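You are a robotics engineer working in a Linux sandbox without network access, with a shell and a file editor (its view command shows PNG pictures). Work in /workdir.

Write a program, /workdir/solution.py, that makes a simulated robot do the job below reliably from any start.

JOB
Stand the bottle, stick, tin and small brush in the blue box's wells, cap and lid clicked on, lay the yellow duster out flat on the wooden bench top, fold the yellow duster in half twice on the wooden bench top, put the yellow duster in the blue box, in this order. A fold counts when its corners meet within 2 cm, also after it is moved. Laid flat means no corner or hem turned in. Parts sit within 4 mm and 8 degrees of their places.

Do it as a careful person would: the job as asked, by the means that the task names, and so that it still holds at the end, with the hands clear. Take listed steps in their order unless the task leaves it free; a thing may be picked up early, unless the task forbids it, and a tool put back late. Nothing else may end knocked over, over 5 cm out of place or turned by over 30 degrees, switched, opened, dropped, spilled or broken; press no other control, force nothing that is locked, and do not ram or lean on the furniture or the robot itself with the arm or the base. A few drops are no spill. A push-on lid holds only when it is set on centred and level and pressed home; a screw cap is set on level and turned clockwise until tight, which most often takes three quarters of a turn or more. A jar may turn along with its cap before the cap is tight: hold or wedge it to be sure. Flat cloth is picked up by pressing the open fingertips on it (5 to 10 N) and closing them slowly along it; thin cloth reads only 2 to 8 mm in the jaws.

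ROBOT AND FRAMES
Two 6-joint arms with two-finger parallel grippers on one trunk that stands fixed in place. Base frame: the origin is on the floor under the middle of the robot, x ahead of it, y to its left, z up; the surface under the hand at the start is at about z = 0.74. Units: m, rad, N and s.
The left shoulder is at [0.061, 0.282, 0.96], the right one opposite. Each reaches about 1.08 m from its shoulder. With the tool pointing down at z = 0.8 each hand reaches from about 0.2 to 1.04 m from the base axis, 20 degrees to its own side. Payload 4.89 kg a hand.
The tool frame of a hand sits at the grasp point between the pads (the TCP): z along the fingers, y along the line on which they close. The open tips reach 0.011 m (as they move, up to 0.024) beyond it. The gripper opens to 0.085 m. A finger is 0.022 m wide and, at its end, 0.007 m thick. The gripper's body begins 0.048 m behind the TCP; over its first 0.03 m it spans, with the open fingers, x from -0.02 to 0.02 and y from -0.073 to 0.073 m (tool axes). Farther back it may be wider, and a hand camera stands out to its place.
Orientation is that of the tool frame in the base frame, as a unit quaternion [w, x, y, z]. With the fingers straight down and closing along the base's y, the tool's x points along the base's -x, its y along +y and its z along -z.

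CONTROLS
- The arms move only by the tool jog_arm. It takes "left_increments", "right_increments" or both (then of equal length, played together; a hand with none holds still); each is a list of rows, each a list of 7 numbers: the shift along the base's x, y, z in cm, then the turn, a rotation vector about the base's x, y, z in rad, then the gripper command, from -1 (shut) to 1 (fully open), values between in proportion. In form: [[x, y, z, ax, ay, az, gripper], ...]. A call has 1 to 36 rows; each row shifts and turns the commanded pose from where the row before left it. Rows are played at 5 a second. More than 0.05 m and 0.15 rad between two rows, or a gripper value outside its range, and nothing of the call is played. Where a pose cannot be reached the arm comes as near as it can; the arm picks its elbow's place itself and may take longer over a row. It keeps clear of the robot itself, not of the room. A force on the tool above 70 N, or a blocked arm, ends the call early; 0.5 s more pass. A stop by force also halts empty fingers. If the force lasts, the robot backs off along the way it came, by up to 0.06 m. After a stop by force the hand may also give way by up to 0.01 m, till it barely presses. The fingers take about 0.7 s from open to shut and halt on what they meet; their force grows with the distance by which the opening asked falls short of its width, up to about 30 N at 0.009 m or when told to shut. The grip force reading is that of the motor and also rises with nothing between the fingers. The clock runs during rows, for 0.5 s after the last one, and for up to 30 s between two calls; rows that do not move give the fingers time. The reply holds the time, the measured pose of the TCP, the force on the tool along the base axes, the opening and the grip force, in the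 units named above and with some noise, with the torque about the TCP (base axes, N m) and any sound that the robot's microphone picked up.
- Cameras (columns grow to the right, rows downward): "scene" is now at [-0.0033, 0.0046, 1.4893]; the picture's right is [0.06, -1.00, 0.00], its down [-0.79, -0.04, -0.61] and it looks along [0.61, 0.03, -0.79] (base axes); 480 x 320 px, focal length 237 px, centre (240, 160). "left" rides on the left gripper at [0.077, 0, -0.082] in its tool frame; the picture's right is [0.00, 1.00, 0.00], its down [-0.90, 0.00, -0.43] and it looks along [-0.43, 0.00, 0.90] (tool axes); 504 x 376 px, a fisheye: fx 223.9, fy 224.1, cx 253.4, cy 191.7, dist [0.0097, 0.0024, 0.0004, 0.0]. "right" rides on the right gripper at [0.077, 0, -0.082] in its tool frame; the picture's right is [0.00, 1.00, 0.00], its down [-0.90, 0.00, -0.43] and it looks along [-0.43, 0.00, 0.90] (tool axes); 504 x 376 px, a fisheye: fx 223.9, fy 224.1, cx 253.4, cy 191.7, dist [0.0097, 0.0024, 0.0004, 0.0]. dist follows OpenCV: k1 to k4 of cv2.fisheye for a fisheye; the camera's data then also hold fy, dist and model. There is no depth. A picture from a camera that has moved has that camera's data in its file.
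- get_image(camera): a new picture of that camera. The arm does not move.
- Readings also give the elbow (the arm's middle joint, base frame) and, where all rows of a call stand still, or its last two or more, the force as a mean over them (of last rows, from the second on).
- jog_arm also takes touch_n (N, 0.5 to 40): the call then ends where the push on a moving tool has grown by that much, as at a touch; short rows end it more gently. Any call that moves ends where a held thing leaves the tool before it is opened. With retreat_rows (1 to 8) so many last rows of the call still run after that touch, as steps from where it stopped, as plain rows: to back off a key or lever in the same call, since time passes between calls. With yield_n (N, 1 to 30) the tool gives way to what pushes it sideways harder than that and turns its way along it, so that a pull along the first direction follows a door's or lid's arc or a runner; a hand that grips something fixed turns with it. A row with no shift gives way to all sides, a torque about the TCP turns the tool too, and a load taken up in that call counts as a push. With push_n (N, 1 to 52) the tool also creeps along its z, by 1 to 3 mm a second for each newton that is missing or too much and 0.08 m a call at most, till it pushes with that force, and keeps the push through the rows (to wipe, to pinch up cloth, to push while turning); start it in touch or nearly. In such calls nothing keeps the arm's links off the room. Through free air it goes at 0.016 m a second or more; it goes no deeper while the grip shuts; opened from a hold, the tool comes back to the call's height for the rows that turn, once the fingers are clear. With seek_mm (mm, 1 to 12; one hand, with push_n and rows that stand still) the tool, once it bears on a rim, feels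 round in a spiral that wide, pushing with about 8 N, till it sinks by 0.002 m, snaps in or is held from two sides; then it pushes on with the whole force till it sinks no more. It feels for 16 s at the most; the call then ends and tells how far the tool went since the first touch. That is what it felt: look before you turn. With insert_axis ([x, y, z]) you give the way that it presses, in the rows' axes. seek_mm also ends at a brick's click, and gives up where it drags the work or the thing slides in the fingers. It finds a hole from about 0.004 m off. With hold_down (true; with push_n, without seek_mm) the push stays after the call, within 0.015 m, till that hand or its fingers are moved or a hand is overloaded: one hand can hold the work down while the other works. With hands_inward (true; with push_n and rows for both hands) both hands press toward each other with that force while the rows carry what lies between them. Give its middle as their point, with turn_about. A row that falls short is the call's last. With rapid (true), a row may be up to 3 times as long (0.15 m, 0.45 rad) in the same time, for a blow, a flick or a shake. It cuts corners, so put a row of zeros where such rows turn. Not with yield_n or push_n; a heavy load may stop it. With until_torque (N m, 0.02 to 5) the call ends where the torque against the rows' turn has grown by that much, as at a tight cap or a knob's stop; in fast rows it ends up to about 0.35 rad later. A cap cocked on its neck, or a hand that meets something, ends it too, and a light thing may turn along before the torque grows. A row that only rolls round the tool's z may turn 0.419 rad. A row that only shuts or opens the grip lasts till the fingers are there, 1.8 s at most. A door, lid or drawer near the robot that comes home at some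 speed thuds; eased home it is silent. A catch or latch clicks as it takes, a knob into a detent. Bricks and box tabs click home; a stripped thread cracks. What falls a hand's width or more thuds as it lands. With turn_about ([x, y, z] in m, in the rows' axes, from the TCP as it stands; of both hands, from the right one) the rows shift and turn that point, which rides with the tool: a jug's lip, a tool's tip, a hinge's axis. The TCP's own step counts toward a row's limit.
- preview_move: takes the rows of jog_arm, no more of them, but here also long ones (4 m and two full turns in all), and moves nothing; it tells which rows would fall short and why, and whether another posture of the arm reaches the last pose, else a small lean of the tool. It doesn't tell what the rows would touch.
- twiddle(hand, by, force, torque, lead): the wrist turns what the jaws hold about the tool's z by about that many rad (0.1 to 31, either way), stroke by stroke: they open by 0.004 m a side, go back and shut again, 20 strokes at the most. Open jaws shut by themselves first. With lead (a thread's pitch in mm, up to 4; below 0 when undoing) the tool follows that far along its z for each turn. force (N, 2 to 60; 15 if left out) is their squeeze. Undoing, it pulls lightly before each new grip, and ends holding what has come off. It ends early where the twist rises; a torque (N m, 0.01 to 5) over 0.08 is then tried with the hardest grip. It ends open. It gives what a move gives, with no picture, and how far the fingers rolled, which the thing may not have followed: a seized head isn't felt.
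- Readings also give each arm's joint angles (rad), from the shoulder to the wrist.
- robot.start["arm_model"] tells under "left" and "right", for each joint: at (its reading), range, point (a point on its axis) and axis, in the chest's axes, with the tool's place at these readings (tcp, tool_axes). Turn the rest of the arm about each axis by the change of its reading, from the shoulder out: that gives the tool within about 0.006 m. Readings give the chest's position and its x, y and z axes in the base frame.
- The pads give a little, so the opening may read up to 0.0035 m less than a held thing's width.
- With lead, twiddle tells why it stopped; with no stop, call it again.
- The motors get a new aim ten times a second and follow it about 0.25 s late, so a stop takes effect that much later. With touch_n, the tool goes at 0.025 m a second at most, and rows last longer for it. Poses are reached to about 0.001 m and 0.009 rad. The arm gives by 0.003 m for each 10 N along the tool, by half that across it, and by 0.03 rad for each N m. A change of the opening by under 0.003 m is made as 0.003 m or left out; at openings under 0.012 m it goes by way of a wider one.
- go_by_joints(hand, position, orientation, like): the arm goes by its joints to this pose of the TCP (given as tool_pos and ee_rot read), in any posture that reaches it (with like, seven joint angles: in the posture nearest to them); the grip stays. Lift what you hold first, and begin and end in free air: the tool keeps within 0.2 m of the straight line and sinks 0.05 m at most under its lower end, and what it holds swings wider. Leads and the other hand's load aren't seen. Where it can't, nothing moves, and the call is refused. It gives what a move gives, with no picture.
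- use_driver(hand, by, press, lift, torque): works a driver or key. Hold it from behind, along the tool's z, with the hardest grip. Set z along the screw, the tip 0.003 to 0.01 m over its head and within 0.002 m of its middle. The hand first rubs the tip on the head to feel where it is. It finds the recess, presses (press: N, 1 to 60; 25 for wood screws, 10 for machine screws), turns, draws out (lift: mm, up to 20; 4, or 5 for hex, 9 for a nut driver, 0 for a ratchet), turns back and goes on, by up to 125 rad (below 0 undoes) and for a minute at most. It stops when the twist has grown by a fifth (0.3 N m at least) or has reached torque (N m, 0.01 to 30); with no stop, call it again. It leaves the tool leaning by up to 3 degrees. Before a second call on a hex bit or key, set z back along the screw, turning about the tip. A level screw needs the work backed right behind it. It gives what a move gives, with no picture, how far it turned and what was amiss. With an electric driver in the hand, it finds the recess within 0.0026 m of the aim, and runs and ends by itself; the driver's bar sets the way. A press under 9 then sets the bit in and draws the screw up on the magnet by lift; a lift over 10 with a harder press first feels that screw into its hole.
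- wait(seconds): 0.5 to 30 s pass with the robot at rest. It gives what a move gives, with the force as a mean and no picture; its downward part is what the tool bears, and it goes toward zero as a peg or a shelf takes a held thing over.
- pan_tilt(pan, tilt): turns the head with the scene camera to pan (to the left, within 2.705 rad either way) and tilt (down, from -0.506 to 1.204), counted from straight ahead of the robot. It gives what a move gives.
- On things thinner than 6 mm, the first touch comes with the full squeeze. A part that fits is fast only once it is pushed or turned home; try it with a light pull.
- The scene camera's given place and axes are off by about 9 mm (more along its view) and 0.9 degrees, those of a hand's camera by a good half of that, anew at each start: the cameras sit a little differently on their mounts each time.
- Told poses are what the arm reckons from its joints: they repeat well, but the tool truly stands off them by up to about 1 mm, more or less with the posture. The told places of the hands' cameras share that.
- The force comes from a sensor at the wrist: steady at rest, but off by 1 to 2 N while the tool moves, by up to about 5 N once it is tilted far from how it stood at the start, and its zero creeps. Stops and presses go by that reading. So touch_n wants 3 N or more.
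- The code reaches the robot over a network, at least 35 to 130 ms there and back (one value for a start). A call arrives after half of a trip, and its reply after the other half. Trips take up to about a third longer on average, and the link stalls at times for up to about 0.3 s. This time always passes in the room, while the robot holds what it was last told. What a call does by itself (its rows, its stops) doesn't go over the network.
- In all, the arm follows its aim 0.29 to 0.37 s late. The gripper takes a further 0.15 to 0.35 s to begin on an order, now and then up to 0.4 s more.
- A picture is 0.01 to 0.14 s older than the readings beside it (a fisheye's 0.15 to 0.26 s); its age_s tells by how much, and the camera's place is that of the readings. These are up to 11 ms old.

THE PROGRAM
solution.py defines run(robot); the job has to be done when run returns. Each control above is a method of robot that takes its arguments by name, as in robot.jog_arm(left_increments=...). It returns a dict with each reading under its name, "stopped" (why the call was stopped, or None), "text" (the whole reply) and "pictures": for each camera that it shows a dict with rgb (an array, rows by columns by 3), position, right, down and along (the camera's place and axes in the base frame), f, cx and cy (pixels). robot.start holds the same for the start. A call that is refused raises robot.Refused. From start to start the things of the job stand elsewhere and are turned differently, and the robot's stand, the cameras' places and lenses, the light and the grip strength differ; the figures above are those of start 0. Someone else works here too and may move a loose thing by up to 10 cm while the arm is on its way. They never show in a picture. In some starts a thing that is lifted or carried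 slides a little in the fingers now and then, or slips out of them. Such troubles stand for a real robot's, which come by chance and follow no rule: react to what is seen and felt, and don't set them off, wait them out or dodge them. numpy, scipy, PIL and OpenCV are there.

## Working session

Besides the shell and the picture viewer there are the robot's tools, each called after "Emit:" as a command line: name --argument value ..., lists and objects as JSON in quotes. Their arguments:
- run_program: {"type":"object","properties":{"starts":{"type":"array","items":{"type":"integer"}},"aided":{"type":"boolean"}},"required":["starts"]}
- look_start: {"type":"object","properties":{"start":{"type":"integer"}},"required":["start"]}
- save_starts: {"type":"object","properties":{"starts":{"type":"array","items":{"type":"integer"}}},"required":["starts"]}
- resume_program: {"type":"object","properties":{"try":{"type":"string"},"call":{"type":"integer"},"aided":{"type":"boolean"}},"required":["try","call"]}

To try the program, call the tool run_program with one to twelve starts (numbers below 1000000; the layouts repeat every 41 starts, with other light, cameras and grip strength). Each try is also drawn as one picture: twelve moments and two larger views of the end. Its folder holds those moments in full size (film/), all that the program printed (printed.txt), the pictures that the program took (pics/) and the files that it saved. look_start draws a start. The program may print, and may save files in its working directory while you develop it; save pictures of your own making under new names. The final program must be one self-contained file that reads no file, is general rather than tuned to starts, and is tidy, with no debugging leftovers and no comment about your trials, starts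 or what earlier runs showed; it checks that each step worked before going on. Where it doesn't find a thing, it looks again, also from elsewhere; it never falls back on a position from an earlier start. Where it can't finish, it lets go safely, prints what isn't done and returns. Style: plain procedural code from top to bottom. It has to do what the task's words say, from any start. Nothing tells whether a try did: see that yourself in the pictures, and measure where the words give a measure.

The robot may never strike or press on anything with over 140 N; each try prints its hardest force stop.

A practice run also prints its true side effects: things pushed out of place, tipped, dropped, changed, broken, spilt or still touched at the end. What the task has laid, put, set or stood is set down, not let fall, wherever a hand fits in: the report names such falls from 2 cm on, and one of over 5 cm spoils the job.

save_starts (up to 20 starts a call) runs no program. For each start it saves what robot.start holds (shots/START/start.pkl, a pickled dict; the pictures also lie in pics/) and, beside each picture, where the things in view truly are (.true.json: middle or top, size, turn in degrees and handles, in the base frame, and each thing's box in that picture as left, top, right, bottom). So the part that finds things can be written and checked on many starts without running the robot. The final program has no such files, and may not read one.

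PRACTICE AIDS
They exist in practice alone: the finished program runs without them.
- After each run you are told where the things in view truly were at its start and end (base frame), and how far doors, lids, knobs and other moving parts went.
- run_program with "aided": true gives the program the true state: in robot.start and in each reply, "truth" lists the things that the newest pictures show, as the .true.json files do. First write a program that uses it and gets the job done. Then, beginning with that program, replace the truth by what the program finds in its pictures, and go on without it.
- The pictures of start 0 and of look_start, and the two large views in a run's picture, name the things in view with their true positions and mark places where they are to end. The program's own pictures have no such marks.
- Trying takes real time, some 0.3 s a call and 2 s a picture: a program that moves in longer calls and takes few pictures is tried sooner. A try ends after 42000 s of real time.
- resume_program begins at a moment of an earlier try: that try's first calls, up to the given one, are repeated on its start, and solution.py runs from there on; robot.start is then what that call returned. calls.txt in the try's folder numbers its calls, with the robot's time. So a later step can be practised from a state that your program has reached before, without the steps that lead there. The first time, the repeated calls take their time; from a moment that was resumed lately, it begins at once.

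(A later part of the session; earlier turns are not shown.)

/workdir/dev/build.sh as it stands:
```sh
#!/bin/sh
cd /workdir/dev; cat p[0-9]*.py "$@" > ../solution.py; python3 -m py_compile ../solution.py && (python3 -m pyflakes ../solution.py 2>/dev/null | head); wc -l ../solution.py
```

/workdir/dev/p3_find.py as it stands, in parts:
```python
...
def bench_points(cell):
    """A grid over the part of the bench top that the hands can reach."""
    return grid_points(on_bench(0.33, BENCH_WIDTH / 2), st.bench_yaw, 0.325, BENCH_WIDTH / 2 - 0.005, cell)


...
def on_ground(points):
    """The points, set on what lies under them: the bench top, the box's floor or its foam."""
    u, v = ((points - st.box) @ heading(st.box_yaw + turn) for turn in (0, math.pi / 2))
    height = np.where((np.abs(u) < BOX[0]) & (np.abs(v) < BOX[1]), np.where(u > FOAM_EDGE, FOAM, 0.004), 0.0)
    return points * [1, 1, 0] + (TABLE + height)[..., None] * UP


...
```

```bash
cd /workdir/dev; cat dbg.py dbg_cloth.py dbg_var.py dbg_v.py dbg_top.py dbg_skip.py t23.py
```

```text
# ---- development wrapper (never part of the final program)
import pickle as _pk, time as _tm
_LOG=[]; _T={}; _F=open('say.txt','w')
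_print=print
def print(*a,**k):
    _print(*a,**k)
    if not k: _print(*a,file=_F,flush=True)
class _Spy:
    def __init__(s,r): s.r=r; s.start=r.start; s.Refused=r.Refused; s.n=0; s.note(r.start)
    def note(s,r):
        for t in r.get('truth') or []: _T[t['name']]=t
    def __getattr__(s,k):
        f=getattr(s.r,k)
        def g(**kw):
            r=f(**kw); s.note(r); s.n+=1
            if k=='get_image':
                h=kw['camera']; import inspect
                e=dict(call=s.n,tag='/'.join(x.function for x in inspect.stack(0)[1:5] if x.function not in('look','run','_run','<module>')),hand=h,pic=r['pictures'][h],truth=dict(_T),fresh=[t['name'] for t in r.get('truth') or []],
                       st=_pk.loads(_pk.dumps({k:v for k,v in vars(st).items() if k not in('robot','reply')})))
                if h in HANDS: e.update(pos=tool_position(h),rot=tool_rotation(h).as_matrix(),opening=opening(h))
                _LOG.append(e)
            elif k!='preview_move':
                if r.get('stopped') and 'changed by as much' not in r['stopped']: print('  [%d] STOP'%s.n,r['stopped'][:90])
                if 'out of reach' in r['text']: print('  [%d] SHORT'%s.n,r['text'][r['text'].index('out of reach')-11:][:170].replace(', approached as far as the arm can','').replace('\n',' '))
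                for l in r['text'].splitlines():
                    if l.startswith('heard') and 'snap' not in l: print('  [%d]'%s.n,l)
            return r
        return g
def say(*a): print('[%d %.0fs p%d]'%(st.robot.n,st.reply['time_s'],len(_LOG)-1),*[np.round(x,4).tolist() if isinstance(x,(np.ndarray,float)) else x for x in a],file=_F,flush=True)
def trace(name,show=lambda a,r:()):
    f=globals()[name]
    def g(*a,**k):
        r=f(*a,**k); say(name,*show(a,r)); return r
    globals()[name]=g
_TN={'bottle':'cleaner bottle','stick':'filler stick','tin':'wax tin','brush':'seam brush','cap':'bottle cap','lid':'tin lid'}
def _err(n,p): return (1000*(np.array(p)-_T[_TN[n]]['centre'])[:2]).round(1) if _TN[n] in _T else None
_run=run
def run(robot):
    try: _run(_Spy(robot))
    finally: _pk.dump(_LOG,open('log.pkl','wb'))
def _mm(p): return ' '.join('%.0f'%(1000*x) for x in p)
def _C(): return np.array([[*bench_uv(np.array(c)),c[2]-TABLE] for c in _T['yellow duster']['own_corners']])
def _cs(tag='',cam='scene'):
    for c in ([cam] if isinstance(cam,str) else cam or []): st.robot.get_image(camera=c)
    d=_T.get('yellow duster')
    if d: say(tag,' | '.join(_mm(c) for c in _C()),'open',d['lies_open'])
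def _tips(): return 'tips '+' / '.join(_mm([*tip_place(h),(tool_position(h)+tool_rotation(h).apply([0,0,0.0236]))[2]-TABLE])+' op %.1f F %s'%(1000*opening(h),np.round(st.reply[h+'_ft_force']).astype(int).tolist()) for h in HANDS)
def after(name,cam='scene',show=lambda a,r:''):
    f=globals()[name]
    def g(*a,**k):
        r=f(*a,**k); _cs('%s %s'%(name,show(a,r)),cam); return r
    globals()[name]=g
def before(name,cam='scene',show=lambda a:''):
    f=globals()[name]
    def g(*a,**k):
        _cs('pre-%s %s'%(name,show(a)),cam); return f(*a,**k)
    globals()[name]=g
after('see_duster',None)
trace('shape_of',lambda a,r:('sides',_mm(r.sides),'yaw %.1f'%math.degrees(r.yaw),'gap %.0f'%(1000*r.gap),'near',*[_mm(r.near[h])+',' for h in HANDS],'far',*[_mm(r.far[h])+',' for h in HANDS]))
trace('pinch',lambda a,r:(a[0],_mm(bench_uv(a[1])),round(a[2]-st.bench_yaw,2),'op',opening(a[0])))
after('lift_and_stretch','scene',lambda a,r:'%.3f'%r)
after('clamp_edge','left',lambda a,r:_tips())
before('slip_off','left',lambda a:_tips())
trace('share_behind',lambda a,r:(r,))
trace('hang_over_end',lambda a,r:('near',*[_mm(r.near[h])+',' for h in HANDS]))
after('see_corner',None,lambda a,r:a[0]+' '+_mm(r))
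def _spread():
    C=_C(); return round(1000*max(np.linalg.norm(a-b) for a in C for b in C))
_ck=check_folded
def check_folded(shape,length,width):
    C=_C(); d=np.sort([np.linalg.norm(C[i]-C[j]) for i in range(4) for j in range(i)])
    print('F1 pairs %s'%_mm(d[:2]) if width>0.2 else '%s spread %s'%('BOX' if C[:,1].max()<0.3 else 'F2',_mm(d[-1:])),'seen',_mm([*shape.sides,shape.gap]))
    return _ck(shape,length,width)

_STARTS={(0.6, 0.29, 1.0, 0.55, -0.25, 0.98): 0, (0.57, 0.18, 1.07, 0.67, -0.4, 1.0): 1, (0.52, 0.2, 1.01, 0.54, -0.15, 1.04): 2, (0.6, 0.26, 0.99, 0.58, -0.31, 1.04): 3, (0.51, 0.22, 1.05, 0.58, -0.34, 1.06): 4, (0.54, 0.13, 1.06, 0.54, -0.29, 1.04): 5, (0.66, 0.26, 1.04, 0.69, -0.39, 1.02): 6, (0.52, 0.2, 1.04, 0.64, -0.22, 1.04): 7, (0.53, 0.17, 1.0, 0.52, -0.2, 1.06): 8, (0.53, 0.18, 1.06, 0.63, -0.21, 1.03): 9, (0.67, 0.33, 1.0, 0.54, -0.14, 1.05): 10, (0.53, 0.19, 1.08, 0.64, -0.26, 1.01): 11, (0.62, 0.16, 1.08, 0.55, -0.3, 1.01): 12, (0.61, 0.23, 1.04, 0.67, -0.36, 1.04): 13, (0.58, 0.15, 1.01, 0.59, -0.28, 0.99): 14, (0.65, 0.23, 1.05, 0.57, -0.28, 1.05): 15, (0.51, 0.23, 1.03, 0.67, -0.32, 1.01): 16, (0.56, 0.27, 1.07, 0.54, -0.15, 1.04): 17, (0.64, 0.21, 1.05, 0.55, -0.32, 1.05): 18, (0.58, 0.25, 1.08, 0.6, -0.2, 0.99): 19, (0.6, 0.16, 1.04, 0.6, -0.27, 1.04): 20, (0.51, 0.22, 1.06, 0.68, -0.23, 1.01): 21, (0.57, 0.25, 1.07, 0.66, -0.34, 1.01): 22, (0.67, 0.36, 1.03, 0.7, -0.26, 1.02): 23, (0.65, 0.25, 1.02, 0.71, -0.35, 1.03): 24, (0.48, 0.41, 1.06, 0.67, -0.19, 1.03): 25, (0.64, 0.23, 1.06, 0.5, -0.26, 1.06): 26, (0.58, 0.25, 1.05, 0.6, -0.22, 1.03): 27, (0.56, 0.25, 1.07, 0.51, -0.22, 1.07): 28, (0.63, 0.28, 0.98, 0.67, -0.25, 1.05): 29, (0.61, 0.22, 1.0, 0.63, -0.27, 1.03): 30, (0.61, 0.15, 1.08, 0.52, -0.32, 1.04): 31, (0.61, 0.26, 1.09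, 0.63, -0.24, 1.03): 32, (0.53, 0.19, 1.06, 0.58, -0.19, 1.06): 33, (0.65, 0.4, 1.07, 0.55, -0.13, 1.03): 34, (0.56, 0.34, 1.04, 0.57, -0.24, 1.06): 35, (0.6, 0.24, 1.08, 0.71, -0.29, 1.01): 36, (0.71, 0.28, 1.0, 0.53, -0.19, 1.03): 37, (0.53, 0.18, 1.04, 0.54, -0.29, 0.99): 38, (0.55, 0.1, 0.98, 0.67, -0.41, 1.01): 39, (0.65, 0.27, 1.05, 0.51, -0.24, 1.08): 40, (0.53, 0.19, 0.99, 0.59, -0.3, 1.05): 41, (0.54, 0.17, 1.07, 0.62, -0.31, 1.06): 42, (0.52, 0.2, 1.08, 0.69, -0.25, 1.0): 43}
VARIANT=0; START=-1; TCAP=1e9
_run1=_run
def _run(robot):
    global START,VARIANT
    k=np.r_[robot.start['left_tool_pos'],robot.start['right_tool_pos']]
    START=_STARTS[min(_STARTS,key=lambda x:np.abs(x-k).max())]
    VARIANT=_VAR.get(START,0); _print('start',START,'variant',VARIANT,file=_F)
    try: _run1(robot)
    except _Cap: print('time cap')
class _Cap(Exception): pass
_sd=see_duster
def see_duster(*a,**k):
    r=_sd(*a,**k)
    if st.reply['time_s']>TCAP: raise _Cap()
    return r
TCAP=1050; _VAR=dict(zip([0,1,2,3,5,10,13,18,26,32,39,40],['bottle','stick','brush']*4))
_pp=pack_part
def pack_part(name):
    if name in _VAR.get(START,''):
        if not st.rounds: survey()
        place,yaw=st.places[name]
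        try:
            if name=='brush':
                for y in (yaw+math.pi/2,yaw-math.pi/2):
                    if toppled_grasp(name,place,y,0.0135,True): _su(name,place,y,0.0135); break
                if '2' in _VAR[START]:
                    l=see_toppled(survey(),name)
                    if l and toppled_grasp(name,l[0],l[1]+math.pi,0.01,True): _su(name,l[0],l[1]+math.pi,0.01)
            else:
                hand,turn,tilt=take(name); shift(hand,0.03*UP); cyl=posts(name); h=PARTS[name].height; done=False
                for dy in np.random.default_rng(START).permutation(12)*0.52:
                    for t in (0.55,-0.55):
                        y=tool_yaw(hand)+dy; p=tool_position(hand); l=(tilt+t)*heading(y)[:2]; d=-np.sign(t)*heading(y)
                        if not done and can_reach(hand,p-0.035*UP,y,l) and can_reach(hand,p,y,l) and abs(tilt+t)<0.9 and clearance(np.array([[*(place+k*d+0.01*UP),0.028] for k in (0.0,h/2,0.7*h)]),cyl)>0:
                            travel({hand:[(p,y,l)]},0.02); play({hand:[[0,0,-0.3,0,0,0,-1.0]]*20},touch_n=4); st.load[hand]=None; set_jaws([hand],0.07); play({hand:still_rows(hand,4)}); shift(hand,0.09*UP); done=True
                if not done: put_down(hand)
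        except Trouble as t: print('dev',t); [put_down(h) for h in HANDS]
        [park(h) for h in HANDS]; st.robot.get_image(camera='scene'); print('toppled',name,_T[_TN[name]].get('tilt')); st.places.pop(name,None)
    _pp(name)
trace('see_toppled',lambda a,r:(a[1],r and (_err(a[1],r[0]),round(math.degrees(r[1])),r[2]),_T[_TN[a[1]]]['yaw'],_T[_TN[a[1]]]['tilt']))
trace('best_lie',lambda a,r:(r[0],r[3]))
_su=stand_up
def stand_up(name,*a):
    _su(name,*a); st.robot.get_image(camera='scene'); print('stood',name,'tilt',_T[_TN[name]].get('tilt'))
# resume after the parts phase
def _run(robot):
    robot.start=dict(robot.start); begin(robot)
    st.grip={h:grip_command(opening(h)) for h in HANDS}
    robot.start['pictures']=robot.get_image(camera='scene')['pictures']
    first_look(); st.done=list(PARTS); survey()
    global put_duster_down
    def put_duster_down(): raise KeyError
    try: pack_duster()
    except (Trouble,KeyError) as t: print('Not done',t)
from lib import *
def test(r,idx,name):
    log=load(r); views=[use(log[i]) for i in idx]; T=log[idx[-1]]['truth'][TN[name]]
    places, yaws = on_ground(bench_points(0.004).reshape(-1, 3)), np.arange(24) * math.pi / 12
    places = np.concatenate([places_showing(views, stripes[-1][0], places, z) for _, z, stripes in TOPPLED[name]])
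    out=[]
    for lie in TOPPLED[name]:
        p,y,s=best_place(views,toppled_pattern(*lie),places,yaws); out+=[round(s,2),(1000*(p-T['centre'])[:2]).round().tolist(),round(math.degrees(y))]
    print(r,name,len(places),out,T['yaw'],T['tilt'])
test('048_start2',[25,26,27,28],'brush'); test('048_start2',[30,31,32,33],'brush'); test('048_start2',[0,1,2,3],'brush')
log=load('047_start2'); idx=[i for i,e in enumerate(log) if 'survey' in e['tag']]; test('047_start2',idx[-4:],'brush')
for r in ('048_start0','048_start5','048_start39'): test(r,[0,1,2,3],'brush')
```

```bash
cd /workdir/dev; python3 - <<'E'
s=open('p5_parts.py').read()
s=s.replace("places, yaws = on_ground(bench_points(0.004).reshape(-1, 3)), np.arange(24) * math.pi / 12","places, yaws = on_ground(bench_points(0.006).reshape(-1, 3)), np.arange(24) * math.pi / 12")
open('p5_parts.py','w').write(s)
E
sed -i 's/bench_points(0.004)/bench_points(0.006)/' t23.py; ./build.sh; time python3 t23.py; python3 smoke.py 0 39; ./build.sh dbg.py dbg_cloth.py dbg_skip.py
```

```text
1722 ../solution.py
048_start2 brush 2498 [0.33, [13.0, 1.0], 15, 0.58, [-4.0, 1.0], 195] 108.0 180
048_start2 brush 2436 [0.34, [13.0, 1.0], 15, 0.6, [-4.0, 1.0], 195] 108.0 180
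048_start2 brush 2557 [0.24, [-12.0, 15.0], 270, 0.17, [-234.0, 285.0], 300] 104.0 0
047_start2 brush 2384 [0.53, [5.0, 6.0], 15, 0.31, [-16.0, 1.0], 210] 111.0 90
048_start0 brush 2720 [0.27, [6.0, 2.0], 180, 0.29, [-363.0, -79.0], 75] 68.0 0
048_start5 brush 2506 [0.29, [-6.0, -4.0], 30, 0.31, [-213.0, -129.0], 0] 113.0 0
048_start39 brush 1903 [0.33, [-8.0, -1.0], 30, 0.2, [-29.0, -14.0], 45] -44.0 0
  lean added left [-0.028  0.686  0.193] 0.05
0 ok, time 303
  lean added left [-0.028  0.686  0.193] 0.05
39 ok, time 303
1807 ../solution.py
real	1m45.286s
user	1m21.338s
sys	0m24.427s
```

Emit:
resume_program --try "047_start13" --call 236 --aided true

```text
start 13: the program ran to its end; ended at 699 s after 120 calls; force stops 0; side effects: none; picture: runs/050_start13/film.png
truly, at the start (base frame, m): cleaner bottle middle [0.48, 0.116, 0.79], turned -97.0 degrees; filler stick middle [0.649, -0.08, 0.769], turned 32.0 degrees; wax tin middle [0.769, 0.101, 0.759], turned 51.0 degrees; seam brush middle [0.683, -0.026, 0.757], turned 1.0 degrees; bottle cap middle [0.552, 0.162, 0.753], turned -112.0 degrees; tin lid middle [0.771, -0.266, 0.745], turned -127.0 degrees; yellow duster middle [0.631, 0.104, 0.757], its own corners [[0.654, 0.16, 0.75], [0.726, 0.146, 0.744], [0.559, 0.045, 0.741], [0.534, 0.107, 0.741]], 26% lying open; wooden bench top top [1.029, -0.343, 0.74], turned -45.0 degrees; blue box top [0.436, -0.082, 0.744], turned -45.0 degrees; green tray middle [0.601, -0.361, 0.752], turned -45.0 degrees; care kit box middle [0.463, -0.11, 0.756], turned -45.0 degrees
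truly, at the end (base frame, m): cleaner bottle middle [0.601, -0.133, 0.804], turned -36.0 degrees; filler stick middle [0.564, -0.17, 0.783], turned 167.0 degrees; wax tin middle [0.526, -0.207, 0.773], turned 110.0 degrees; seam brush middle [0.482, -0.252, 0.771], turned -45.0 degrees; bottle cap middle [0.601, -0.133, 0.846], turned -22.0 degrees; tin lid middle [0.526, -0.207, 0.79], turned -81.0 degrees; yellow duster middle [0.438, -0.082, 0.747], its own corners [[0.442, 0.025, 0.745], [0.44, 0.024, 0.746], [0.446, 0.016, 0.749], [0.439, 0.025, 0.745]], 27% lying open; wooden bench top top [1.029, -0.343, 0.74], turned -45.0 degrees; blue box top [0.436, -0.082, 0.744], turned -45.0 degrees; care kit box middle [0.463, -0.11, 0.756], turned -45.0 degrees; green tray middle [0.601, -0.361, 0.752], turned -45.0 degrees
F1 pairs 3 9 seen 155 315 3
F2 spread 11 seen 159 158 3
BOX spread 12 seen 153 157 4
```

View /workdir/runs/050_start13/film.png

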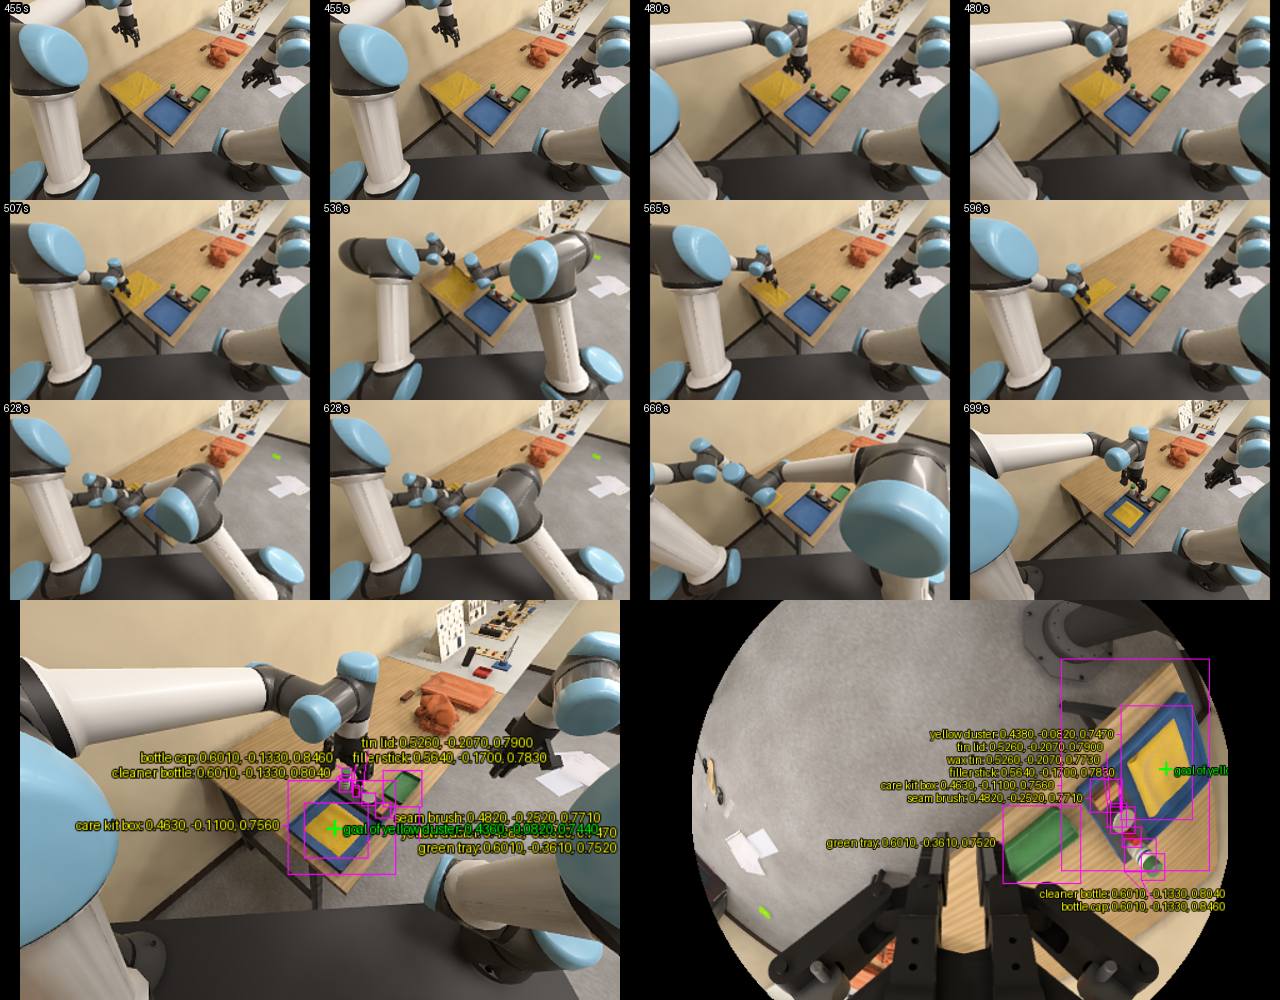

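```bash
cd /workdir/dev; cut -c1-220 ../runs/050_start13/say.txt
```

```text
[18 501s p5] see_duster  331 677 1 | 324 364 1 | 12 381 1 | 16 683 1 open 0.97
[18 501s p5] shape_of sides 313 306 yaw -1.6 gap 6 near 15 683, 11 376, far 331 676, 323 365,
[26 514s p6] see_duster  295 673 1 | 297 364 1 | -12 370 -8 | -14 678 -9 open 0.96
[26 514s p6] shape_of sides 308 307 yaw -0.1 gap 11 near -14 679, -11 366, far 294 674, 296 366,
[26 514s p6] hang_over_end near -16 679, -13 366,
[31 528s p7] clamp_edge tips -3 653 2 op 1.8 F [3, 2, 3] / -3 392 7 op 2.1 F [3, 0, 11] 295 672 1 | 292 361 1 | -13 371 19 | -16 677 9 open 0.96
[35 540s p8] see_corner left 33 668 31 666 4 | 39 356 6 | 81 373 49 | 82 676 52 open 0.54
[37 541s p9] see_corner right 39 357 31 666 4 | 39 356 6 | 81 373 49 | 82 676 52 open 0.54
[40 544s p10] see_corner left 34 669 31 666 4 | 39 356 5 | 58 362 38 | 56 666 36 open 0.5
[42 545s p11] see_corner right 39 357 31 666 4 | 39 356 5 | 58 362 38 | 56 666 36 open 0.5
[44 547s p12] pre-slip_off tips 52 643 15 op 1.8 F [2, 1, 2] / 53 383 16 op 1.8 F [0, 1, 2] 31 666 4 | 35 356 5 | 42 364 28 | 41 667 27 open 0.5
[51 562s p13] see_duster  31 666 1 | 35 356 1 | 36 364 4 | 33 668 1 open 0.51
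[51 562s p13] shape_of sides 155 315 yaw 0.8 gap 3 near 29 671, 34 356, far 187 672, 188 356,
F1 pairs 3 9 seen 155 315 3
[64 588s p14] see_duster  324 561 1 | 22 550 1 | 31 550 3 | 324 557 2 open 0.49
[64 588s p14] shape_of sides 310 155 yaw 2.2 gap 7 near 19 550, 24 393, far 324 561, 338 405,
[72 601s p15] see_duster  299 554 1 | -16 562 -3 | -7 560 1 | 299 550 2 open 0.52
[72 601s p15] shape_of sides 315 156 yaw -1.0 gap 4 near -17 561, -19 404, far 298 555, 296 399,
[72 601s p15] hang_over_end near -17 561, -19 404,
[77 614s p16] clamp_edge tips -3 536 4 op 2.4 F [4, 1, 9] / -2 431 8 op 2.4 F [2, -2, 12] 295 551 1 | -17 560 10 | -8 558 6 | 294 546 2 open 0.5
[81 627s p17] see_corner left 34 549 38 547 2 | 81 560 49 | 89 559 42 | 33 542 1 open 0.28
[83 628s p18] see_corner right 39 391 38 547 2 | 81 560 49 | 89 559 42 | 33 542 1 open 0.28
[86 630s p19] see_corner left 34 548 37 547 2 | 59 547 35 | 66 546 28 | 33 542 1 open 0.26
[88 632s p20] see_corner right 39 387 37 547 2 | 59 547 35 | 66 546 28 | 33 542 1 open 0.26
[90 633s p21] pre-slip_off tips 53 522 16 op 2.1 F [0, 0, 2] / 60 414 15 op 2.1 F [2, 2, 2] 36 546 1 | 43 547 26 | 49 545 19 | 33 542 1 open 0.26
[97 648s p22] see_duster  36 546 1 | 30 544 2 | 40 543 5 | 33 542 1 open 0.26
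[97 648s p22] shape_of sides 159 158 yaw 2.7 gap 3 near 29 546, 38 388, far 188 553, 196 394,
F2 spread 11 seen 159 158 3
[105 660s p23] see_duster  -12 560 1 | -18 558 0 | -9 557 4 | -15 556 -4 open 0.27
[105 660s p23] shape_of sides 159 159 yaw 0.2 gap 4 near -20 560, -19 401, far 140 560, 140 400,
[105 660s p23] hang_over_end near -20 560, -19 401,
[110 674s p24] clamp_edge tips -3 534 5 op 3.5 F [4, 0, 11] / -1 427 9 op 3.2 F [3, -2, 14] -13 559 9 | -20 557 12 | -11 555 9 | -15 555 9 open 0.25
[113 685s p25] pre-slip_off tips 98 218 21 op 2.8 F [2, 0, 2] / 96 110 17 op 2.8 F [1, 0, 4] 92 243 30 | 90 241 36 | 94 240 28 | 91 240 32 open 0.24
[120 699s p26] see_duster  74 244 5 | 74 242 6 | 83 240 9 | 72 242 5 open 0.27
[120 699s p26] shape_of sides 153 157 yaw -1.5 gap 4 near 72 243, 71 86, far 227 238, 221 81,
BOX spread 12 seen 153 157 4
```

```bash
cd /workdir/dev; echo "TCAP=1100; _VAR={}" > dbg_v.py; ./build.sh dbg.py dbg_cloth.py dbg_var.py dbg_v.py
```

```text
1815 ../solution.py
```

Emit:
run_program --starts '[6,7,8,11,12,14,15,16,17,19,21,23]' --aided true

```text
start 6: the program ran to its end; ended at 796 s after 416 calls; force stops 0; side effects: none; picture: runs/051_start6/film.png
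truly, at the start (base frame, m): cleaner bottle middle [0.584, 0.201, 0.79], turned -81.0 degrees; filler stick middle [0.806, -0.077, 0.769], turned 58.0 degrees; wax tin middle [0.853, -0.181, 0.759], turned -121.0 degrees; seam brush middle [0.758, 0.036, 0.757], turned -112.0 degrees; bottle cap middle [0.581, 0.09, 0.753], turned -45.0 degrees; tin lid middle [0.835, 0.08, 0.745], turned -75.0 degrees; yellow duster middle [0.667, 0.14, 0.758], its own corners [[0.689, 0.196, 0.75], [0.762, 0.181, 0.745], [0.595, 0.078, 0.741], [0.57, 0.142, 0.741]], 26% lying open; wooden bench top top [1.064, -0.308, 0.74], turned -45.0 degrees; blue box top [0.471, -0.047, 0.744], turned -45.0 degrees; green tray middle [0.636, -0.325, 0.752], turned -45.0 degrees; care kit box middle [0.499, -0.074, 0.756], turned -45.0 degrees
truly, at the end (base frame, m): cleaner bottle middle [0.637, -0.098, 0.804], turned -21.0 degrees; filler stick middle [0.599, -0.134, 0.783], turned 133.0 degrees; wax tin middle [0.561, -0.173, 0.773], turned -91.0 degrees; seam brush middle [0.518, -0.217, 0.771], turned 135.0 degrees; bottle cap middle [0.637, -0.098, 0.846], turned 13.0 degrees; tin lid middle [0.561, -0.173, 0.79], turned -15.0 degrees; yellow duster middle [0.475, -0.048, 0.749], its own corners [[0.481, 0.053, 0.749], [0.483, 0.053, 0.745], [0.482, 0.054, 0.745], [0.475, 0.057, 0.745]], 26% lying open; wooden bench top top [1.064, -0.308, 0.74], turned -45.0 degrees; blue box top [0.472, -0.047, 0.744], turned -45.0 degrees; green tray middle [0.636, -0.325, 0.752], turned -45.0 degrees
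cap: the duster lay on the cap
F1 pairs 8 9 seen 155 314 6
F2 spread 12 seen 162 158 4
BOX spread 9 seen 153 160 6

start 7: the program ran to its end; ended at 824 s after 424 calls; force stops 0; side effects: none; picture: runs/051_start7/film.png
truly, at the start (base frame, m): cleaner bottle middle [0.609, 0.249, 0.79], turned -167.0 degrees; filler stick middle [0.904, -0.037, 0.769], turned 53.0 degrees; wax tin middle [0.659, 0.062, 0.759], turned -40.0 degrees; seam brush middle [0.74, 0.04, 0.757], turned 177.0 degrees; bottle cap middle [0.617, 0.126, 0.753], turned -45.0 degrees; tin lid middle [0.852, 0.032, 0.745], turned 58.0 degrees; yellow duster middle [0.703, 0.176, 0.76], its own corners [[0.724, 0.231, 0.75], [0.797, 0.217, 0.745], [0.634, 0.122, 0.75], [0.606, 0.177, 0.741]], 25% lying open; wooden bench top top [1.1, -0.272, 0.74], turned -45.0 degrees; blue box top [0.507, -0.012, 0.744], turned -45.0 degrees; green tray middle [0.672, -0.29, 0.752], turned -45.0 degrees; care kit box middle [0.534, -0.039, 0.756], turned -45.0 degrees
truly, at the end (base frame, m): cleaner bottle middle [0.671, -0.063, 0.804], turned -122.0 degrees; filler stick middle [0.635, -0.098, 0.783], turned 82.0 degrees; wax tin middle [0.595, -0.139, 0.773], turned 79.0 degrees; seam brush middle [0.554, -0.18, 0.771], turned 135.0 degrees; bottle cap middle [0.671, -0.063, 0.846], turned 16.0 degrees; tin lid middle [0.595, -0.139, 0.79], turned 123.0 degrees; yellow duster middle [0.502, -0.008, 0.751], its own corners [[0.517, 0.093, 0.747], [0.506, 0.094, 0.745], [0.499, 0.094, 0.745], [0.524, 0.084, 0.754]], 24% lying open; wooden bench top top [1.1, -0.272, 0.74], turned -45.0 degrees; blue box top [0.507, -0.012, 0.744], turned -45.0 degrees; green tray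 middle [0.672, -0.29, 0.752], turned -45.0 degrees
cap: the duster lay on the cap
  [251] SHORT right hand out of reach: row 9 (row 9: joint 3 at its end (1 is at the shoulder); short by 0.005 m and 0.0 rad) right joints allow a tur
  [297] SHORT right hand out of reach: row 9 (row 9: joint 3 at its end (1 is at the shoulder); short by 0.004 m and 0.0 rad) right joints allow a tur
F1 pairs 8 9 seen 154 313 5
F2 spread 12 seen 160 159 5
BOX spread 28 seen 145 157 9

start 8: the program ran to its end; ended at 792 s after 420 calls; force stops 0; side effects: none; picture: runs/051_start8/film.png
truly, at the start (base frame, m): cleaner bottle middle [0.53, 0.157, 0.79], turned -60.0 degrees; filler stick middle [0.825, -0.122, 0.769], turned 89.0 degrees; wax tin middle [0.905, 0.098, 0.759], turned 148.0 degrees; seam brush middle [0.829, 0.004, 0.757], turned -176.0 degrees; bottle cap middle [0.546, 0.055, 0.753], turned -45.0 degrees; tin lid middle [0.72, -0.095, 0.745], turned -76.0 degrees; yellow duster middle [0.632, 0.104, 0.758], its own corners [[0.654, 0.16, 0.75], [0.726, 0.146, 0.745], [0.56, 0.043, 0.741], [0.535, 0.106, 0.741]], 26% lying open; wooden bench top top [1.029, -0.343, 0.74], turned -45.0 degrees; blue box top [0.436, -0.082, 0.744], turned -45.0 degrees; care kit box middle [0.463, -0.11, 0.756], turned -45.0 degrees; green tray middle [0.601, -0.361, 0.752], turned -45.0 degrees
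truly, at the end (base frame, m): cleaner bottle middle [0.601, -0.134, 0.804], turned -5.0 degrees; filler stick middle [0.565, -0.169, 0.783], turned 119.0 degrees; wax tin middle [0.526, -0.208, 0.773], turned -152.0 degrees; seam brush middle [0.483, -0.252, 0.771], turned 135.0 degrees; bottle cap middle [0.601, -0.134, 0.846], turned 25.0 degrees; tin lid middle [0.526, -0.208, 0.79], turned -1.0 degrees; yellow duster middle [0.429, -0.082, 0.747], its own corners [[0.44, 0.02, 0.745], [0.447, 0.019, 0.748], [0.44, 0.026, 0.746], [0.436, 0.024, 0.745]], 26% lying open; wooden bench top top [1.029, -0.343, 0.74], turned -45.0 degrees; blue box top [0.436, -0.083, 0.744], turned -45.0 degrees; green tray middle [0.601, -0.361, 0.752], turned -45.0 degrees
cap: the duster lay on the cap
F1 pairs 5 6 seen 155 315 5
F2 spread 12 seen 158 157 13
BOX spread 12 seen 155 156 9

start 11: the program ran to its end; ended at 713 s after 367 calls; force stops 0; side effects: none; picture: runs/051_start11/film.png
truly, at the start (base frame, m): cleaner bottle middle [0.598, 0.225, 0.79], turned -170.0 degrees; filler stick middle [0.968, 0.173, 0.769], turned -130.0 degrees; wax tin middle [0.697, 0.041, 0.759], turned -23.0 degrees; seam brush middle [0.934, 0.062, 0.757], turned -103.0 degrees; bottle cap middle [0.753, -0.115, 0.753], turned -65.0 degrees; tin lid middle [0.85, 0.148, 0.745], turned 26.0 degrees; yellow duster middle [0.702, 0.175, 0.757], its own corners [[0.724, 0.231, 0.75], [0.797, 0.217, 0.744], [0.629, 0.116, 0.741], [0.605, 0.178, 0.741]], 27% lying open; wooden bench top top [1.1, -0.272, 0.74], turned -45.0 degrees; blue box top [0.507, -0.012, 0.744], turned -45.0 degrees; green tray middle [0.672, -0.29, 0.752], turned -45.0 degrees;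 care kit box middle [0.534, -0.039, 0.756], turned -45.0 degrees
truly, at the end (base frame, m): cleaner bottle middle [0.673, -0.065, 0.804], turned -90.0 degrees; filler stick middle [0.636, -0.1, 0.783], turned -85.0 degrees; wax tin middle [0.596, -0.14, 0.773], turned 102.0 degrees; seam brush middle [0.555, -0.183, 0.771], turned 134.0 degrees; bottle cap middle [0.673, -0.065, 0.846], turned -36.0 degrees; tin lid middle [0.596, -0.14, 0.79], turned 86.0 degrees; yellow duster middle [0.506, -0.011, 0.749], its own corners [[0.506, 0.094, 0.746], [0.51, 0.092, 0.745], [0.506, 0.095, 0.745], [0.51, 0.092, 0.749]], 26% lying open; wooden bench top top [1.1, -0.272, 0.74], turned -45.0 degrees; blue box top [0.508, -0.014, 0.744], turned -45.0 degrees; green tray middle [0.672, -0.29, 0.752], turned -45.0 degrees
  [194] SHORT right hand out of reach: row 9 (row 9: joint 3 at its end (1 is at the shoulder); short by 0.001 m and 0.0 rad) right joints allow a tur
F1 pairs 1 3 seen 155 316 5
F2 spread 11 seen 162 160 3
BOX spread 6 seen 149 161 7

start 12: the program ran to its end; ended at 1100 s after 506 calls; force stops 0; side effects: duster is still touched; picture: runs/051_start12/film.png
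truly, at the start (base frame, m): cleaner bottle middle [0.546, 0.163, 0.79], turned -14.0 degrees; filler stick middle [0.888, 0.021, 0.769], turned 108.0 degrees; wax tin middle [0.622, -0.036, 0.759], turned -27.0 degrees; seam brush middle [0.767, 0.024, 0.757], turned 142.0 degrees; bottle cap middle [0.546, 0.055, 0.753], turned -45.0 degrees; tin lid middle [0.829, -0.085, 0.745], turned -48.0 degrees; yellow duster middle [0.632, 0.104, 0.758], its own corners [[0.654, 0.16, 0.75], [0.726, 0.146, 0.745], [0.56, 0.043, 0.741], [0.535, 0.107, 0.741]], 26% lying open; wooden bench top top [1.029, -0.343, 0.74], turned -45.0 degrees; blue box top [0.436, -0.082, 0.744], turned -45.0 degrees; green tray middle [0.601, -0.361, 0.752], turned -45.0 degrees; care kit box middle [0.463, -0.11, 0.756], turned -45.0 degrees
truly, at the end (base frame, m): cleaner bottle middle [0.603, -0.135, 0.804], turned 50.0 degrees; filler stick middle [0.567, -0.17, 0.783], turned 168.0 degrees; wax tin middle [0.526, -0.208, 0.773], turned 98.0 degrees; seam brush middle [0.486, -0.253, 0.772], turned 134.0 degrees; bottle cap middle [0.603, -0.135, 0.846], turned -15.0 degrees; tin lid middle [0.526, -0.208, 0.79], turned -18.0 degrees; yellow duster middle [0.77, 0.094, 0.754], its own corners [[0.752, 0.026, 0.797], [0.749, -0.055, 0.753], [0.639, 0.097, 0.752], [0.794, 0.264, 0.777]], 37% lying open; wooden bench top top [1.029, -0.343, 0.74], turned -45.0 degrees; blue box top [0.438, -0.083, 0.744], turned -45.0 degrees; care kit box middle [0.466, -0.11, 0.756], turned -45.0 degrees
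brush: the brush is not where it was
cap: the duster lay on the cap
  [288] STOP stopped in row 4 (left hand): the held thing left the tool; the commanded pose is now the 
duster: it slipped out of the fingers
duster: the hands do not hold two neighbouring corners
  [340] SHORT  left hand out of reach: row 2 (row 2: joint 3 at its end (1 is at the shoulder); short by 0.013 m and 0.0 rad) right_tool_pos: [0.6836,
  [473] STOP stopped in row 4 (right hand): the held thing left the tool; the commanded pose is now the
duster: it slipped out of the fingers
time cap

start 14: the program ran to its end; ended at 1130 s after 510 calls; force stops 0; side effects: duster is still touched; picture: runs/051_start14/film.png
truly, at the start (base frame, m): cleaner bottle middle [0.482, 0.103, 0.79], turned -155.0 degrees; filler stick middle [0.743, -0.279, 0.769], turned -1.0 degrees; wax tin middle [0.626, -0.043, 0.759], turned -50.0 degrees; seam brush middle [0.847, -0.117, 0.757], turned 137.0 degrees; bottle cap middle [0.736, 0.026, 0.753], turned -156.0 degrees; tin lid middle [0.931, -0.05, 0.745], turned 102.0 degrees; yellow duster middle [0.631, 0.104, 0.757], its own corners [[0.654, 0.16, 0.75], [0.726, 0.146, 0.744], [0.559, 0.045, 0.741], [0.534, 0.107, 0.741]], 27% lying open; wooden bench top top [1.029, -0.343, 0.74], turned -45.0 degrees; blue box top [0.436, -0.082, 0.744], turned -45.0 degrees; green tray middle [0.601, -0.361, 0.752], turned -45.0 degrees; care kit box middle [0.463, -0.11, 0.756], turned -45.0 degrees
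truly, at the end (base frame, m): cleaner bottle middle [0.604, -0.135, 0.804], turned -59.0 degrees; filler stick middle [0.568, -0.169, 0.783], turned 44.0 degrees; wax tin middle [0.527, -0.208, 0.773], turned 62.0 degrees; seam brush middle [0.486, -0.251, 0.771], turned -45.0 degrees; bottle cap middle [0.604, -0.135, 0.846], turned -95.0 degrees; tin lid middle [0.527, -0.208, 0.79], turned 132.0 degrees; yellow duster middle [0.719, 0.277, 0.753], its own corners [[0.736, 0.335, 0.741], [0.837, 0.22, 0.75], [0.618, 0.115, 0.751], [0.708, 0.19, 0.765]], 31% lying open; wooden bench top top [1.029, -0.343, 0.74], turned -45.0 degrees; blue box top [0.439, -0.084, 0.744], turned -45.0 degrees; care kit box middle [0.467, -0.111, 0.756], turned -45.0 degrees
F1 pairs 8 9 seen 156 315 6
F2 spread 26 seen 155 157 23
duster: the corners of the folded duster do not meet
time cap

start 15: the program ran to its end; ended at 733 s after 387 calls; force stops 0; side effects: none; picture: runs/051_start15/film.png
truly, at the start (base frame, m): cleaner bottle middle [0.631, 0.242, 0.79], turned 127.0 degrees; filler stick middle [0.924, 0.072, 0.769], turned -105.0 degrees; wax tin middle [0.675, 0.055, 0.759], turned -42.0 degrees; seam brush middle [0.949, 0.142, 0.757], turned 84.0 degrees; bottle cap middle [0.802, -0.052, 0.753], turned -122.0 degrees; tin lid middle [0.728, 0.014, 0.745], turned -45.0 degrees; yellow duster middle [0.702, 0.175, 0.758], its own corners [[0.724, 0.231, 0.75], [0.797, 0.217, 0.744], [0.629, 0.116, 0.741], [0.604, 0.178, 0.741]], 26% lying open; wooden bench top top [1.1, -0.272, 0.74], turned -45.0 degrees; blue box top [0.507, -0.012, 0.744], turned -45.0 degrees; green tray middle [0.672, -0.29, 0.752], turned -45.0 degrees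; care kit box middle [0.534, -0.039, 0.756], turned -45.0 degrees
truly, at the end (base frame, m): cleaner bottle middle [0.672, -0.063, 0.804], turned -172.0 degrees; filler stick middle [0.636, -0.098, 0.783], turned -45.0 degrees; wax tin middle [0.598, -0.137, 0.773], turned 78.0 degrees; seam brush middle [0.554, -0.181, 0.771], turned -45.0 degrees; bottle cap middle [0.672, -0.063, 0.846], turned -47.0 degrees; tin lid middle [0.598, -0.137, 0.79], turned 15.0 degrees; yellow duster middle [0.499, -0.008, 0.75], its own corners [[0.509, 0.095, 0.75], [0.5, 0.096, 0.746], [0.5, 0.094, 0.745], [0.504, 0.089, 0.75]], 24% lying open; wooden bench top top [1.1, -0.272, 0.74], turned -45.0 degrees; blue box top [0.507, -0.012, 0.744], turned -45.0 degrees; green tray middle [0.672, -0.29, 0.752], turned -45.0 degrees
brush: the brush is not where it was
  [154] STOP stopped in row 14 (left hand): it sank and bears again, or is held from two sides; the com
F1 pairs 7 10 seen 156 313 7
F2 spread 9 seen 156 159 8
BOX spread 10 seen 147 156 5

start 16: the program ran to its end; ended at 912 s after 448 calls; force stops 0; side effects: none; picture: runs/051_start16/film.png
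truly, at the start (base frame, m): cleaner bottle middle [0.584, 0.212, 0.79], turned -28.0 degrees; filler stick middle [0.891, 0.099, 0.769], turned -57.0 degrees; wax tin middle [0.94, 0.137, 0.759], turned -84.0 degrees; seam brush middle [0.878, -0.012, 0.757], turned -88.0 degrees; bottle cap middle [0.675, 0.053, 0.753], turned -47.0 degrees; tin lid middle [0.787, -0.049, 0.745], turned 99.0 degrees; yellow duster middle [0.702, 0.175, 0.757], its own corners [[0.724, 0.231, 0.75], [0.797, 0.217, 0.744], [0.629, 0.116, 0.741], [0.605, 0.178, 0.741]], 26% lying open; wooden bench top top [1.1, -0.272, 0.74], turned -45.0 degrees; blue box top [0.507, -0.012, 0.744], turned -45.0 degrees; green tray middle [0.672, -0.29, 0.752], turned -45.0 degrees; care kit box middle [0.534, -0.039, 0.756], turned -45.0 degrees
truly, at the end (base frame, m): cleaner bottle middle [0.674, -0.064, 0.804], turned 33.0 degrees; filler stick middle [0.637, -0.101, 0.783], turned 3.0 degrees; wax tin middle [0.598, -0.138, 0.773], turned -2.0 degrees; seam brush middle [0.556, -0.182, 0.771], turned 136.0 degrees; bottle cap middle [0.674, -0.064, 0.846], turned 74.0 degrees; tin lid middle [0.598, -0.138, 0.79], turned 125.0 degrees; yellow duster middle [0.514, -0.011, 0.75], its own corners [[0.511, 0.087, 0.747], [0.512, 0.09, 0.748], [0.517, 0.092, 0.745], [0.513, 0.09, 0.745]], 25% lying open; wooden bench top top [1.1, -0.272, 0.74], turned -45.0 degrees; blue box top [0.51, -0.014, 0.744], turned -45.0 degrees; green tray middle [0.672, -0.29, 0.752], turned -45.0 degrees
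lid: the lid is not where it was
  [251] SHORT  left hand out of reach: row 16 (row 16: joint 3 at its end (1 is at the shoulder); short by 0.006 m and 0.0 rad) right_tool_pos: [0.741
duster: the hands do not hold two neighbouring corners
  [253] SHORT  left hand out of reach: row 1 (row 1: joint 3 at its end (1 is at the shoulder); short by 0.019 m and 0.0 rad) right_tool_pos: [0.7419,
F1 pairs 1 7 seen 157 317 6
F2 spread 7 seen 163 159 4
BOX spread 8 seen 149 158 7

start 17: the program ran to its end; ended at 776 s after 389 calls; force stops 0; side effects: none; picture: runs/051_start17/film.png
truly, at the start (base frame, m): cleaner bottle middle [0.581, 0.207, 0.79], turned 152.0 degrees; filler stick middle [0.8, 0.115, 0.769], turned 11.0 degrees; wax tin middle [0.657, 0.062, 0.759], turned -40.0 degrees; seam brush middle [0.858, -0.017, 0.757], turned -69.0 degrees; bottle cap middle [0.942, 0.084, 0.753], turned 15.0 degrees; tin lid middle [0.8, -0.104, 0.745], turned 117.0 degrees; yellow duster middle [0.702, 0.176, 0.758], its own corners [[0.724, 0.231, 0.75], [0.797, 0.217, 0.744], [0.628, 0.117, 0.741], [0.605, 0.177, 0.741]], 25% lying open; wooden bench top top [1.1, -0.272, 0.74], turned -45.0 degrees; blue box top [0.507, -0.012, 0.744], turned -45.0 degrees; care kit box middle [0.534, -0.039, 0.756], turned -45.0 degrees; green tray middle [0.672, -0.29, 0.752], turned -45.0 degrees
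truly, at the end (base frame, m): cleaner bottle middle [0.67, -0.063, 0.804], turned -147.0 degrees; filler stick middle [0.634, -0.098, 0.783], turned 72.0 degrees; wax tin middle [0.595, -0.139, 0.773], turned 80.0 degrees; seam brush middle [0.552, -0.179, 0.771], turned 135.0 degrees; bottle cap middle [0.745, 0.004, 0.757], turned 165.0 degrees; tin lid middle [0.8, -0.104, 0.745], turned 117.0 degrees; yellow duster middle [0.702, 0.175, 0.757], its own corners [[0.724, 0.231, 0.75], [0.797, 0.217, 0.744], [0.629, 0.116, 0.741], [0.605, 0.177, 0.741]], 27% lying open; wooden bench top top [1.1, -0.272, 0.74], turned -45.0 degrees; blue box top [0.506, -0.012, 0.744], turned -45.0 degrees; green tray middle [0.672, -0.29, 0.752], turned -45.0 degrees
  [128] STOP stopped in row 7 (left hand): the held thing left the tool; the commanded pose is now the 
cap: it slipped out of the fingers
cap: the part is not in the left hand
cap: the part is not in the left hand
cap: the part is not in the left hand
cap: the part is not in the left hand
  [270] STOP stopped in row 30 (left hand): it sank and bears again, or is held from two sides; the com
cap: the part is not in the left hand
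cap: the cap did not go in
cap: the part is not in the left hand
cap: the part is not in the left hand
Not done: the cap is not in the box

start 19: the program ran to its end; ended at 712 s after 380 calls; force stops 0; side effects: none; picture: runs/051_start19/film.png
truly, at the start (base frame, m): cleaner bottle middle [0.541, 0.171, 0.79], turned -151.0 degrees; filler stick middle [0.954, 0.037, 0.769], turned -23.0 degrees; wax tin middle [0.776, 0.075, 0.759], turned -26.0 degrees; seam brush middle [0.884, 0.068, 0.757], turned -72.0 degrees; bottle cap middle [0.64, 0.022, 0.753], turned -30.0 degrees; tin lid middle [0.778, -0.076, 0.745], turned -143.0 degrees; yellow duster middle [0.666, 0.139, 0.757], its own corners [[0.689, 0.196, 0.75], [0.762, 0.181, 0.744], [0.594, 0.081, 0.741], [0.569, 0.142, 0.741]], 26% lying open; wooden bench top top [1.064, -0.308, 0.74], turned -45.0 degrees; blue box top [0.471, -0.047, 0.744], turned -45.0 degrees; care kit box middle [0.499, -0.074, 0.756], turned -45.0 degrees; green tray middle [0.636, -0.325, 0.752], turned -45.0 degrees
truly, at the end (base frame, m): cleaner bottle middle [0.638, -0.099, 0.804], turned -90.0 degrees; filler stick middle [0.602, -0.134, 0.783], turned 37.0 degrees; wax tin middle [0.561, -0.172, 0.773], turned 33.0 degrees; seam brush middle [0.52, -0.216, 0.772], turned -45.0 degrees; bottle cap middle [0.638, -0.099, 0.846], turned 92.0 degrees; tin lid middle [0.561, -0.172, 0.79], turned -63.0 degrees; yellow duster middle [0.473, -0.049, 0.748], its own corners [[0.477, 0.061, 0.745], [0.487, 0.053, 0.751], [0.464, 0.052, 0.745], [0.474, 0.057, 0.745]], 26% lying open; wooden bench top top [1.064, -0.308, 0.74], turned -45.0 degrees; blue box top [0.475, -0.046, 0.744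], turned -46.0 degrees; green tray middle [0.636, -0.325, 0.752], turned -45.0 degrees
  [199] SHORT right hand out of reach: row 9 (row 9: joint 3 at its end (1 is at the shoulder); short by 0.001 m and 0.0 rad) right joints allow a tur
F1 pairs 7 12 seen 157 316 7
F2 spread 17 seen 158 162 4
BOX spread 24 seen 153 160 4

start 21: the program ran to its end; ended at 769 s after 387 calls; force stops 0; side effects: none; picture: runs/051_start21/film.png
truly, at the start (base frame, m): cleaner bottle middle [0.627, 0.251, 0.79], turned 149.0 degrees; filler stick middle [0.852, -0.078, 0.769], turned -31.0 degrees; wax tin middle [0.668, 0.074, 0.759], turned -45.0 degrees; seam brush middle [0.937, 0.072, 0.757], turned 2.0 degrees; bottle cap middle [0.573, 0.168, 0.753], turned 61.0 degrees; tin lid middle [0.851, 0.021, 0.745], turned 64.0 degrees; yellow duster middle [0.702, 0.176, 0.758], its own corners [[0.724, 0.231, 0.75], [0.797, 0.217, 0.744], [0.627, 0.118, 0.741], [0.605, 0.177, 0.741]], 25% lying open; wooden bench top top [1.1, -0.272, 0.74], turned -45.0 degrees; blue box top [0.507, -0.012, 0.744], turned -45.0 degrees; green tray middle [0.672, -0.29, 0.752], turned -45.0 degrees; care kit box middle [0.534, -0.039, 0.756], turned -45.0 degrees
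truly, at the end (base frame, m): cleaner bottle middle [0.673, -0.061, 0.804], turned -166.0 degrees; filler stick middle [0.636, -0.097, 0.783], turned -10.0 degrees; wax tin middle [0.596, -0.138, 0.773], turned 99.0 degrees; seam brush middle [0.555, -0.18, 0.772], turned -44.0 degrees; bottle cap middle [0.673, -0.061, 0.846], turned 122.0 degrees; tin lid middle [0.596, -0.138, 0.79], turned 123.0 degrees; yellow duster middle [0.505, -0.014, 0.748], its own corners [[0.516, 0.085, 0.75], [0.507, 0.089, 0.754], [0.503, 0.095, 0.745], [0.491, 0.088, 0.745]], 25% lying open; wooden bench top top [1.1, -0.272, 0.74], turned -45.0 degrees; blue box top [0.508, -0.011, 0.744], turned -45.0 degrees; green tray middle [0.672, -0.29, 0.752], turned -45.0 degrees
  [26] STOP stopped in row 1 (left hand): the held thing left the tool; the commanded pose is now the 
bottle: it slipped out of the fingers
  [171] STOP stopped in row 11 (left hand): it sank and bears again, or is held from two sides; the com
F1 pairs 5 6 seen 155 314 6
F2 spread 25 seen 156 158 16
BOX spread 26 seen 155 157 14

start 23: the program ran to its end; ended at 714 s after 357 calls; force stops 0; side effects: none; picture: runs/051_start23/film.png
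truly, at the start (base frame, m): cleaner bottle middle [0.563, 0.17, 0.79], turned -43.0 degrees; filler stick middle [0.8, -0.08, 0.769], turned -5.0 degrees; wax tin middle [0.928, 0.07, 0.759], turned 53.0 degrees; seam brush middle [0.858, 0.031, 0.757], turned 100.0 degrees; bottle cap middle [0.632, 0.248, 0.753], turned 74.0 degrees; tin lid middle [0.762, -0.006, 0.745], turned -9.0 degrees; yellow duster middle [0.702, 0.175, 0.757], its own corners [[0.724, 0.231, 0.75], [0.797, 0.217, 0.744], [0.629, 0.116, 0.741], [0.605, 0.178, 0.741]], 26% lying open; wooden bench top top [1.1, -0.272, 0.74], turned -45.0 degrees; blue box top [0.507, -0.012, 0.744], turned -45.0 degrees; green tray middle [0.672, -0.29, 0.752], turned -45.0 degrees; care kit box middle [0.534, -0.039, 0.756], turned -45.0 degrees
truly, at the end (base frame, m): cleaner bottle middle [0.672, -0.062, 0.804], turned 31.0 degrees; filler stick middle [0.637, -0.1, 0.783], turned 74.0 degrees; wax tin middle [0.597, -0.139, 0.773], turned 140.0 degrees; seam brush middle [0.555, -0.181, 0.771], turned 135.0 degrees; bottle cap middle [0.672, -0.062, 0.846], turned 121.0 degrees; tin lid middle [0.597, -0.139, 0.79], turned 54.0 degrees; yellow duster middle [0.503, -0.022, 0.75], its own corners [[0.505, 0.089, 0.745], [0.51, 0.093, 0.746], [0.501, 0.076, 0.747], [0.478, -0.044, 0.744]], 27% lying open; wooden bench top top [1.1, -0.272, 0.74], turned -45.0 degrees; blue box top [0.509, -0.012, 0.744], turned -45.0 degrees; green tray middle [0.672, -0.29, 0.752], turned -45.0 degrees
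  [60] STOP stopped in row 22 (left hand): it sank and bears again, or is held from two sides; the com
F1 pairs 6 9 seen 156 313 7
F2 spread 28 seen 159 163 7
BOX spread 141 seen 159 164 11
```

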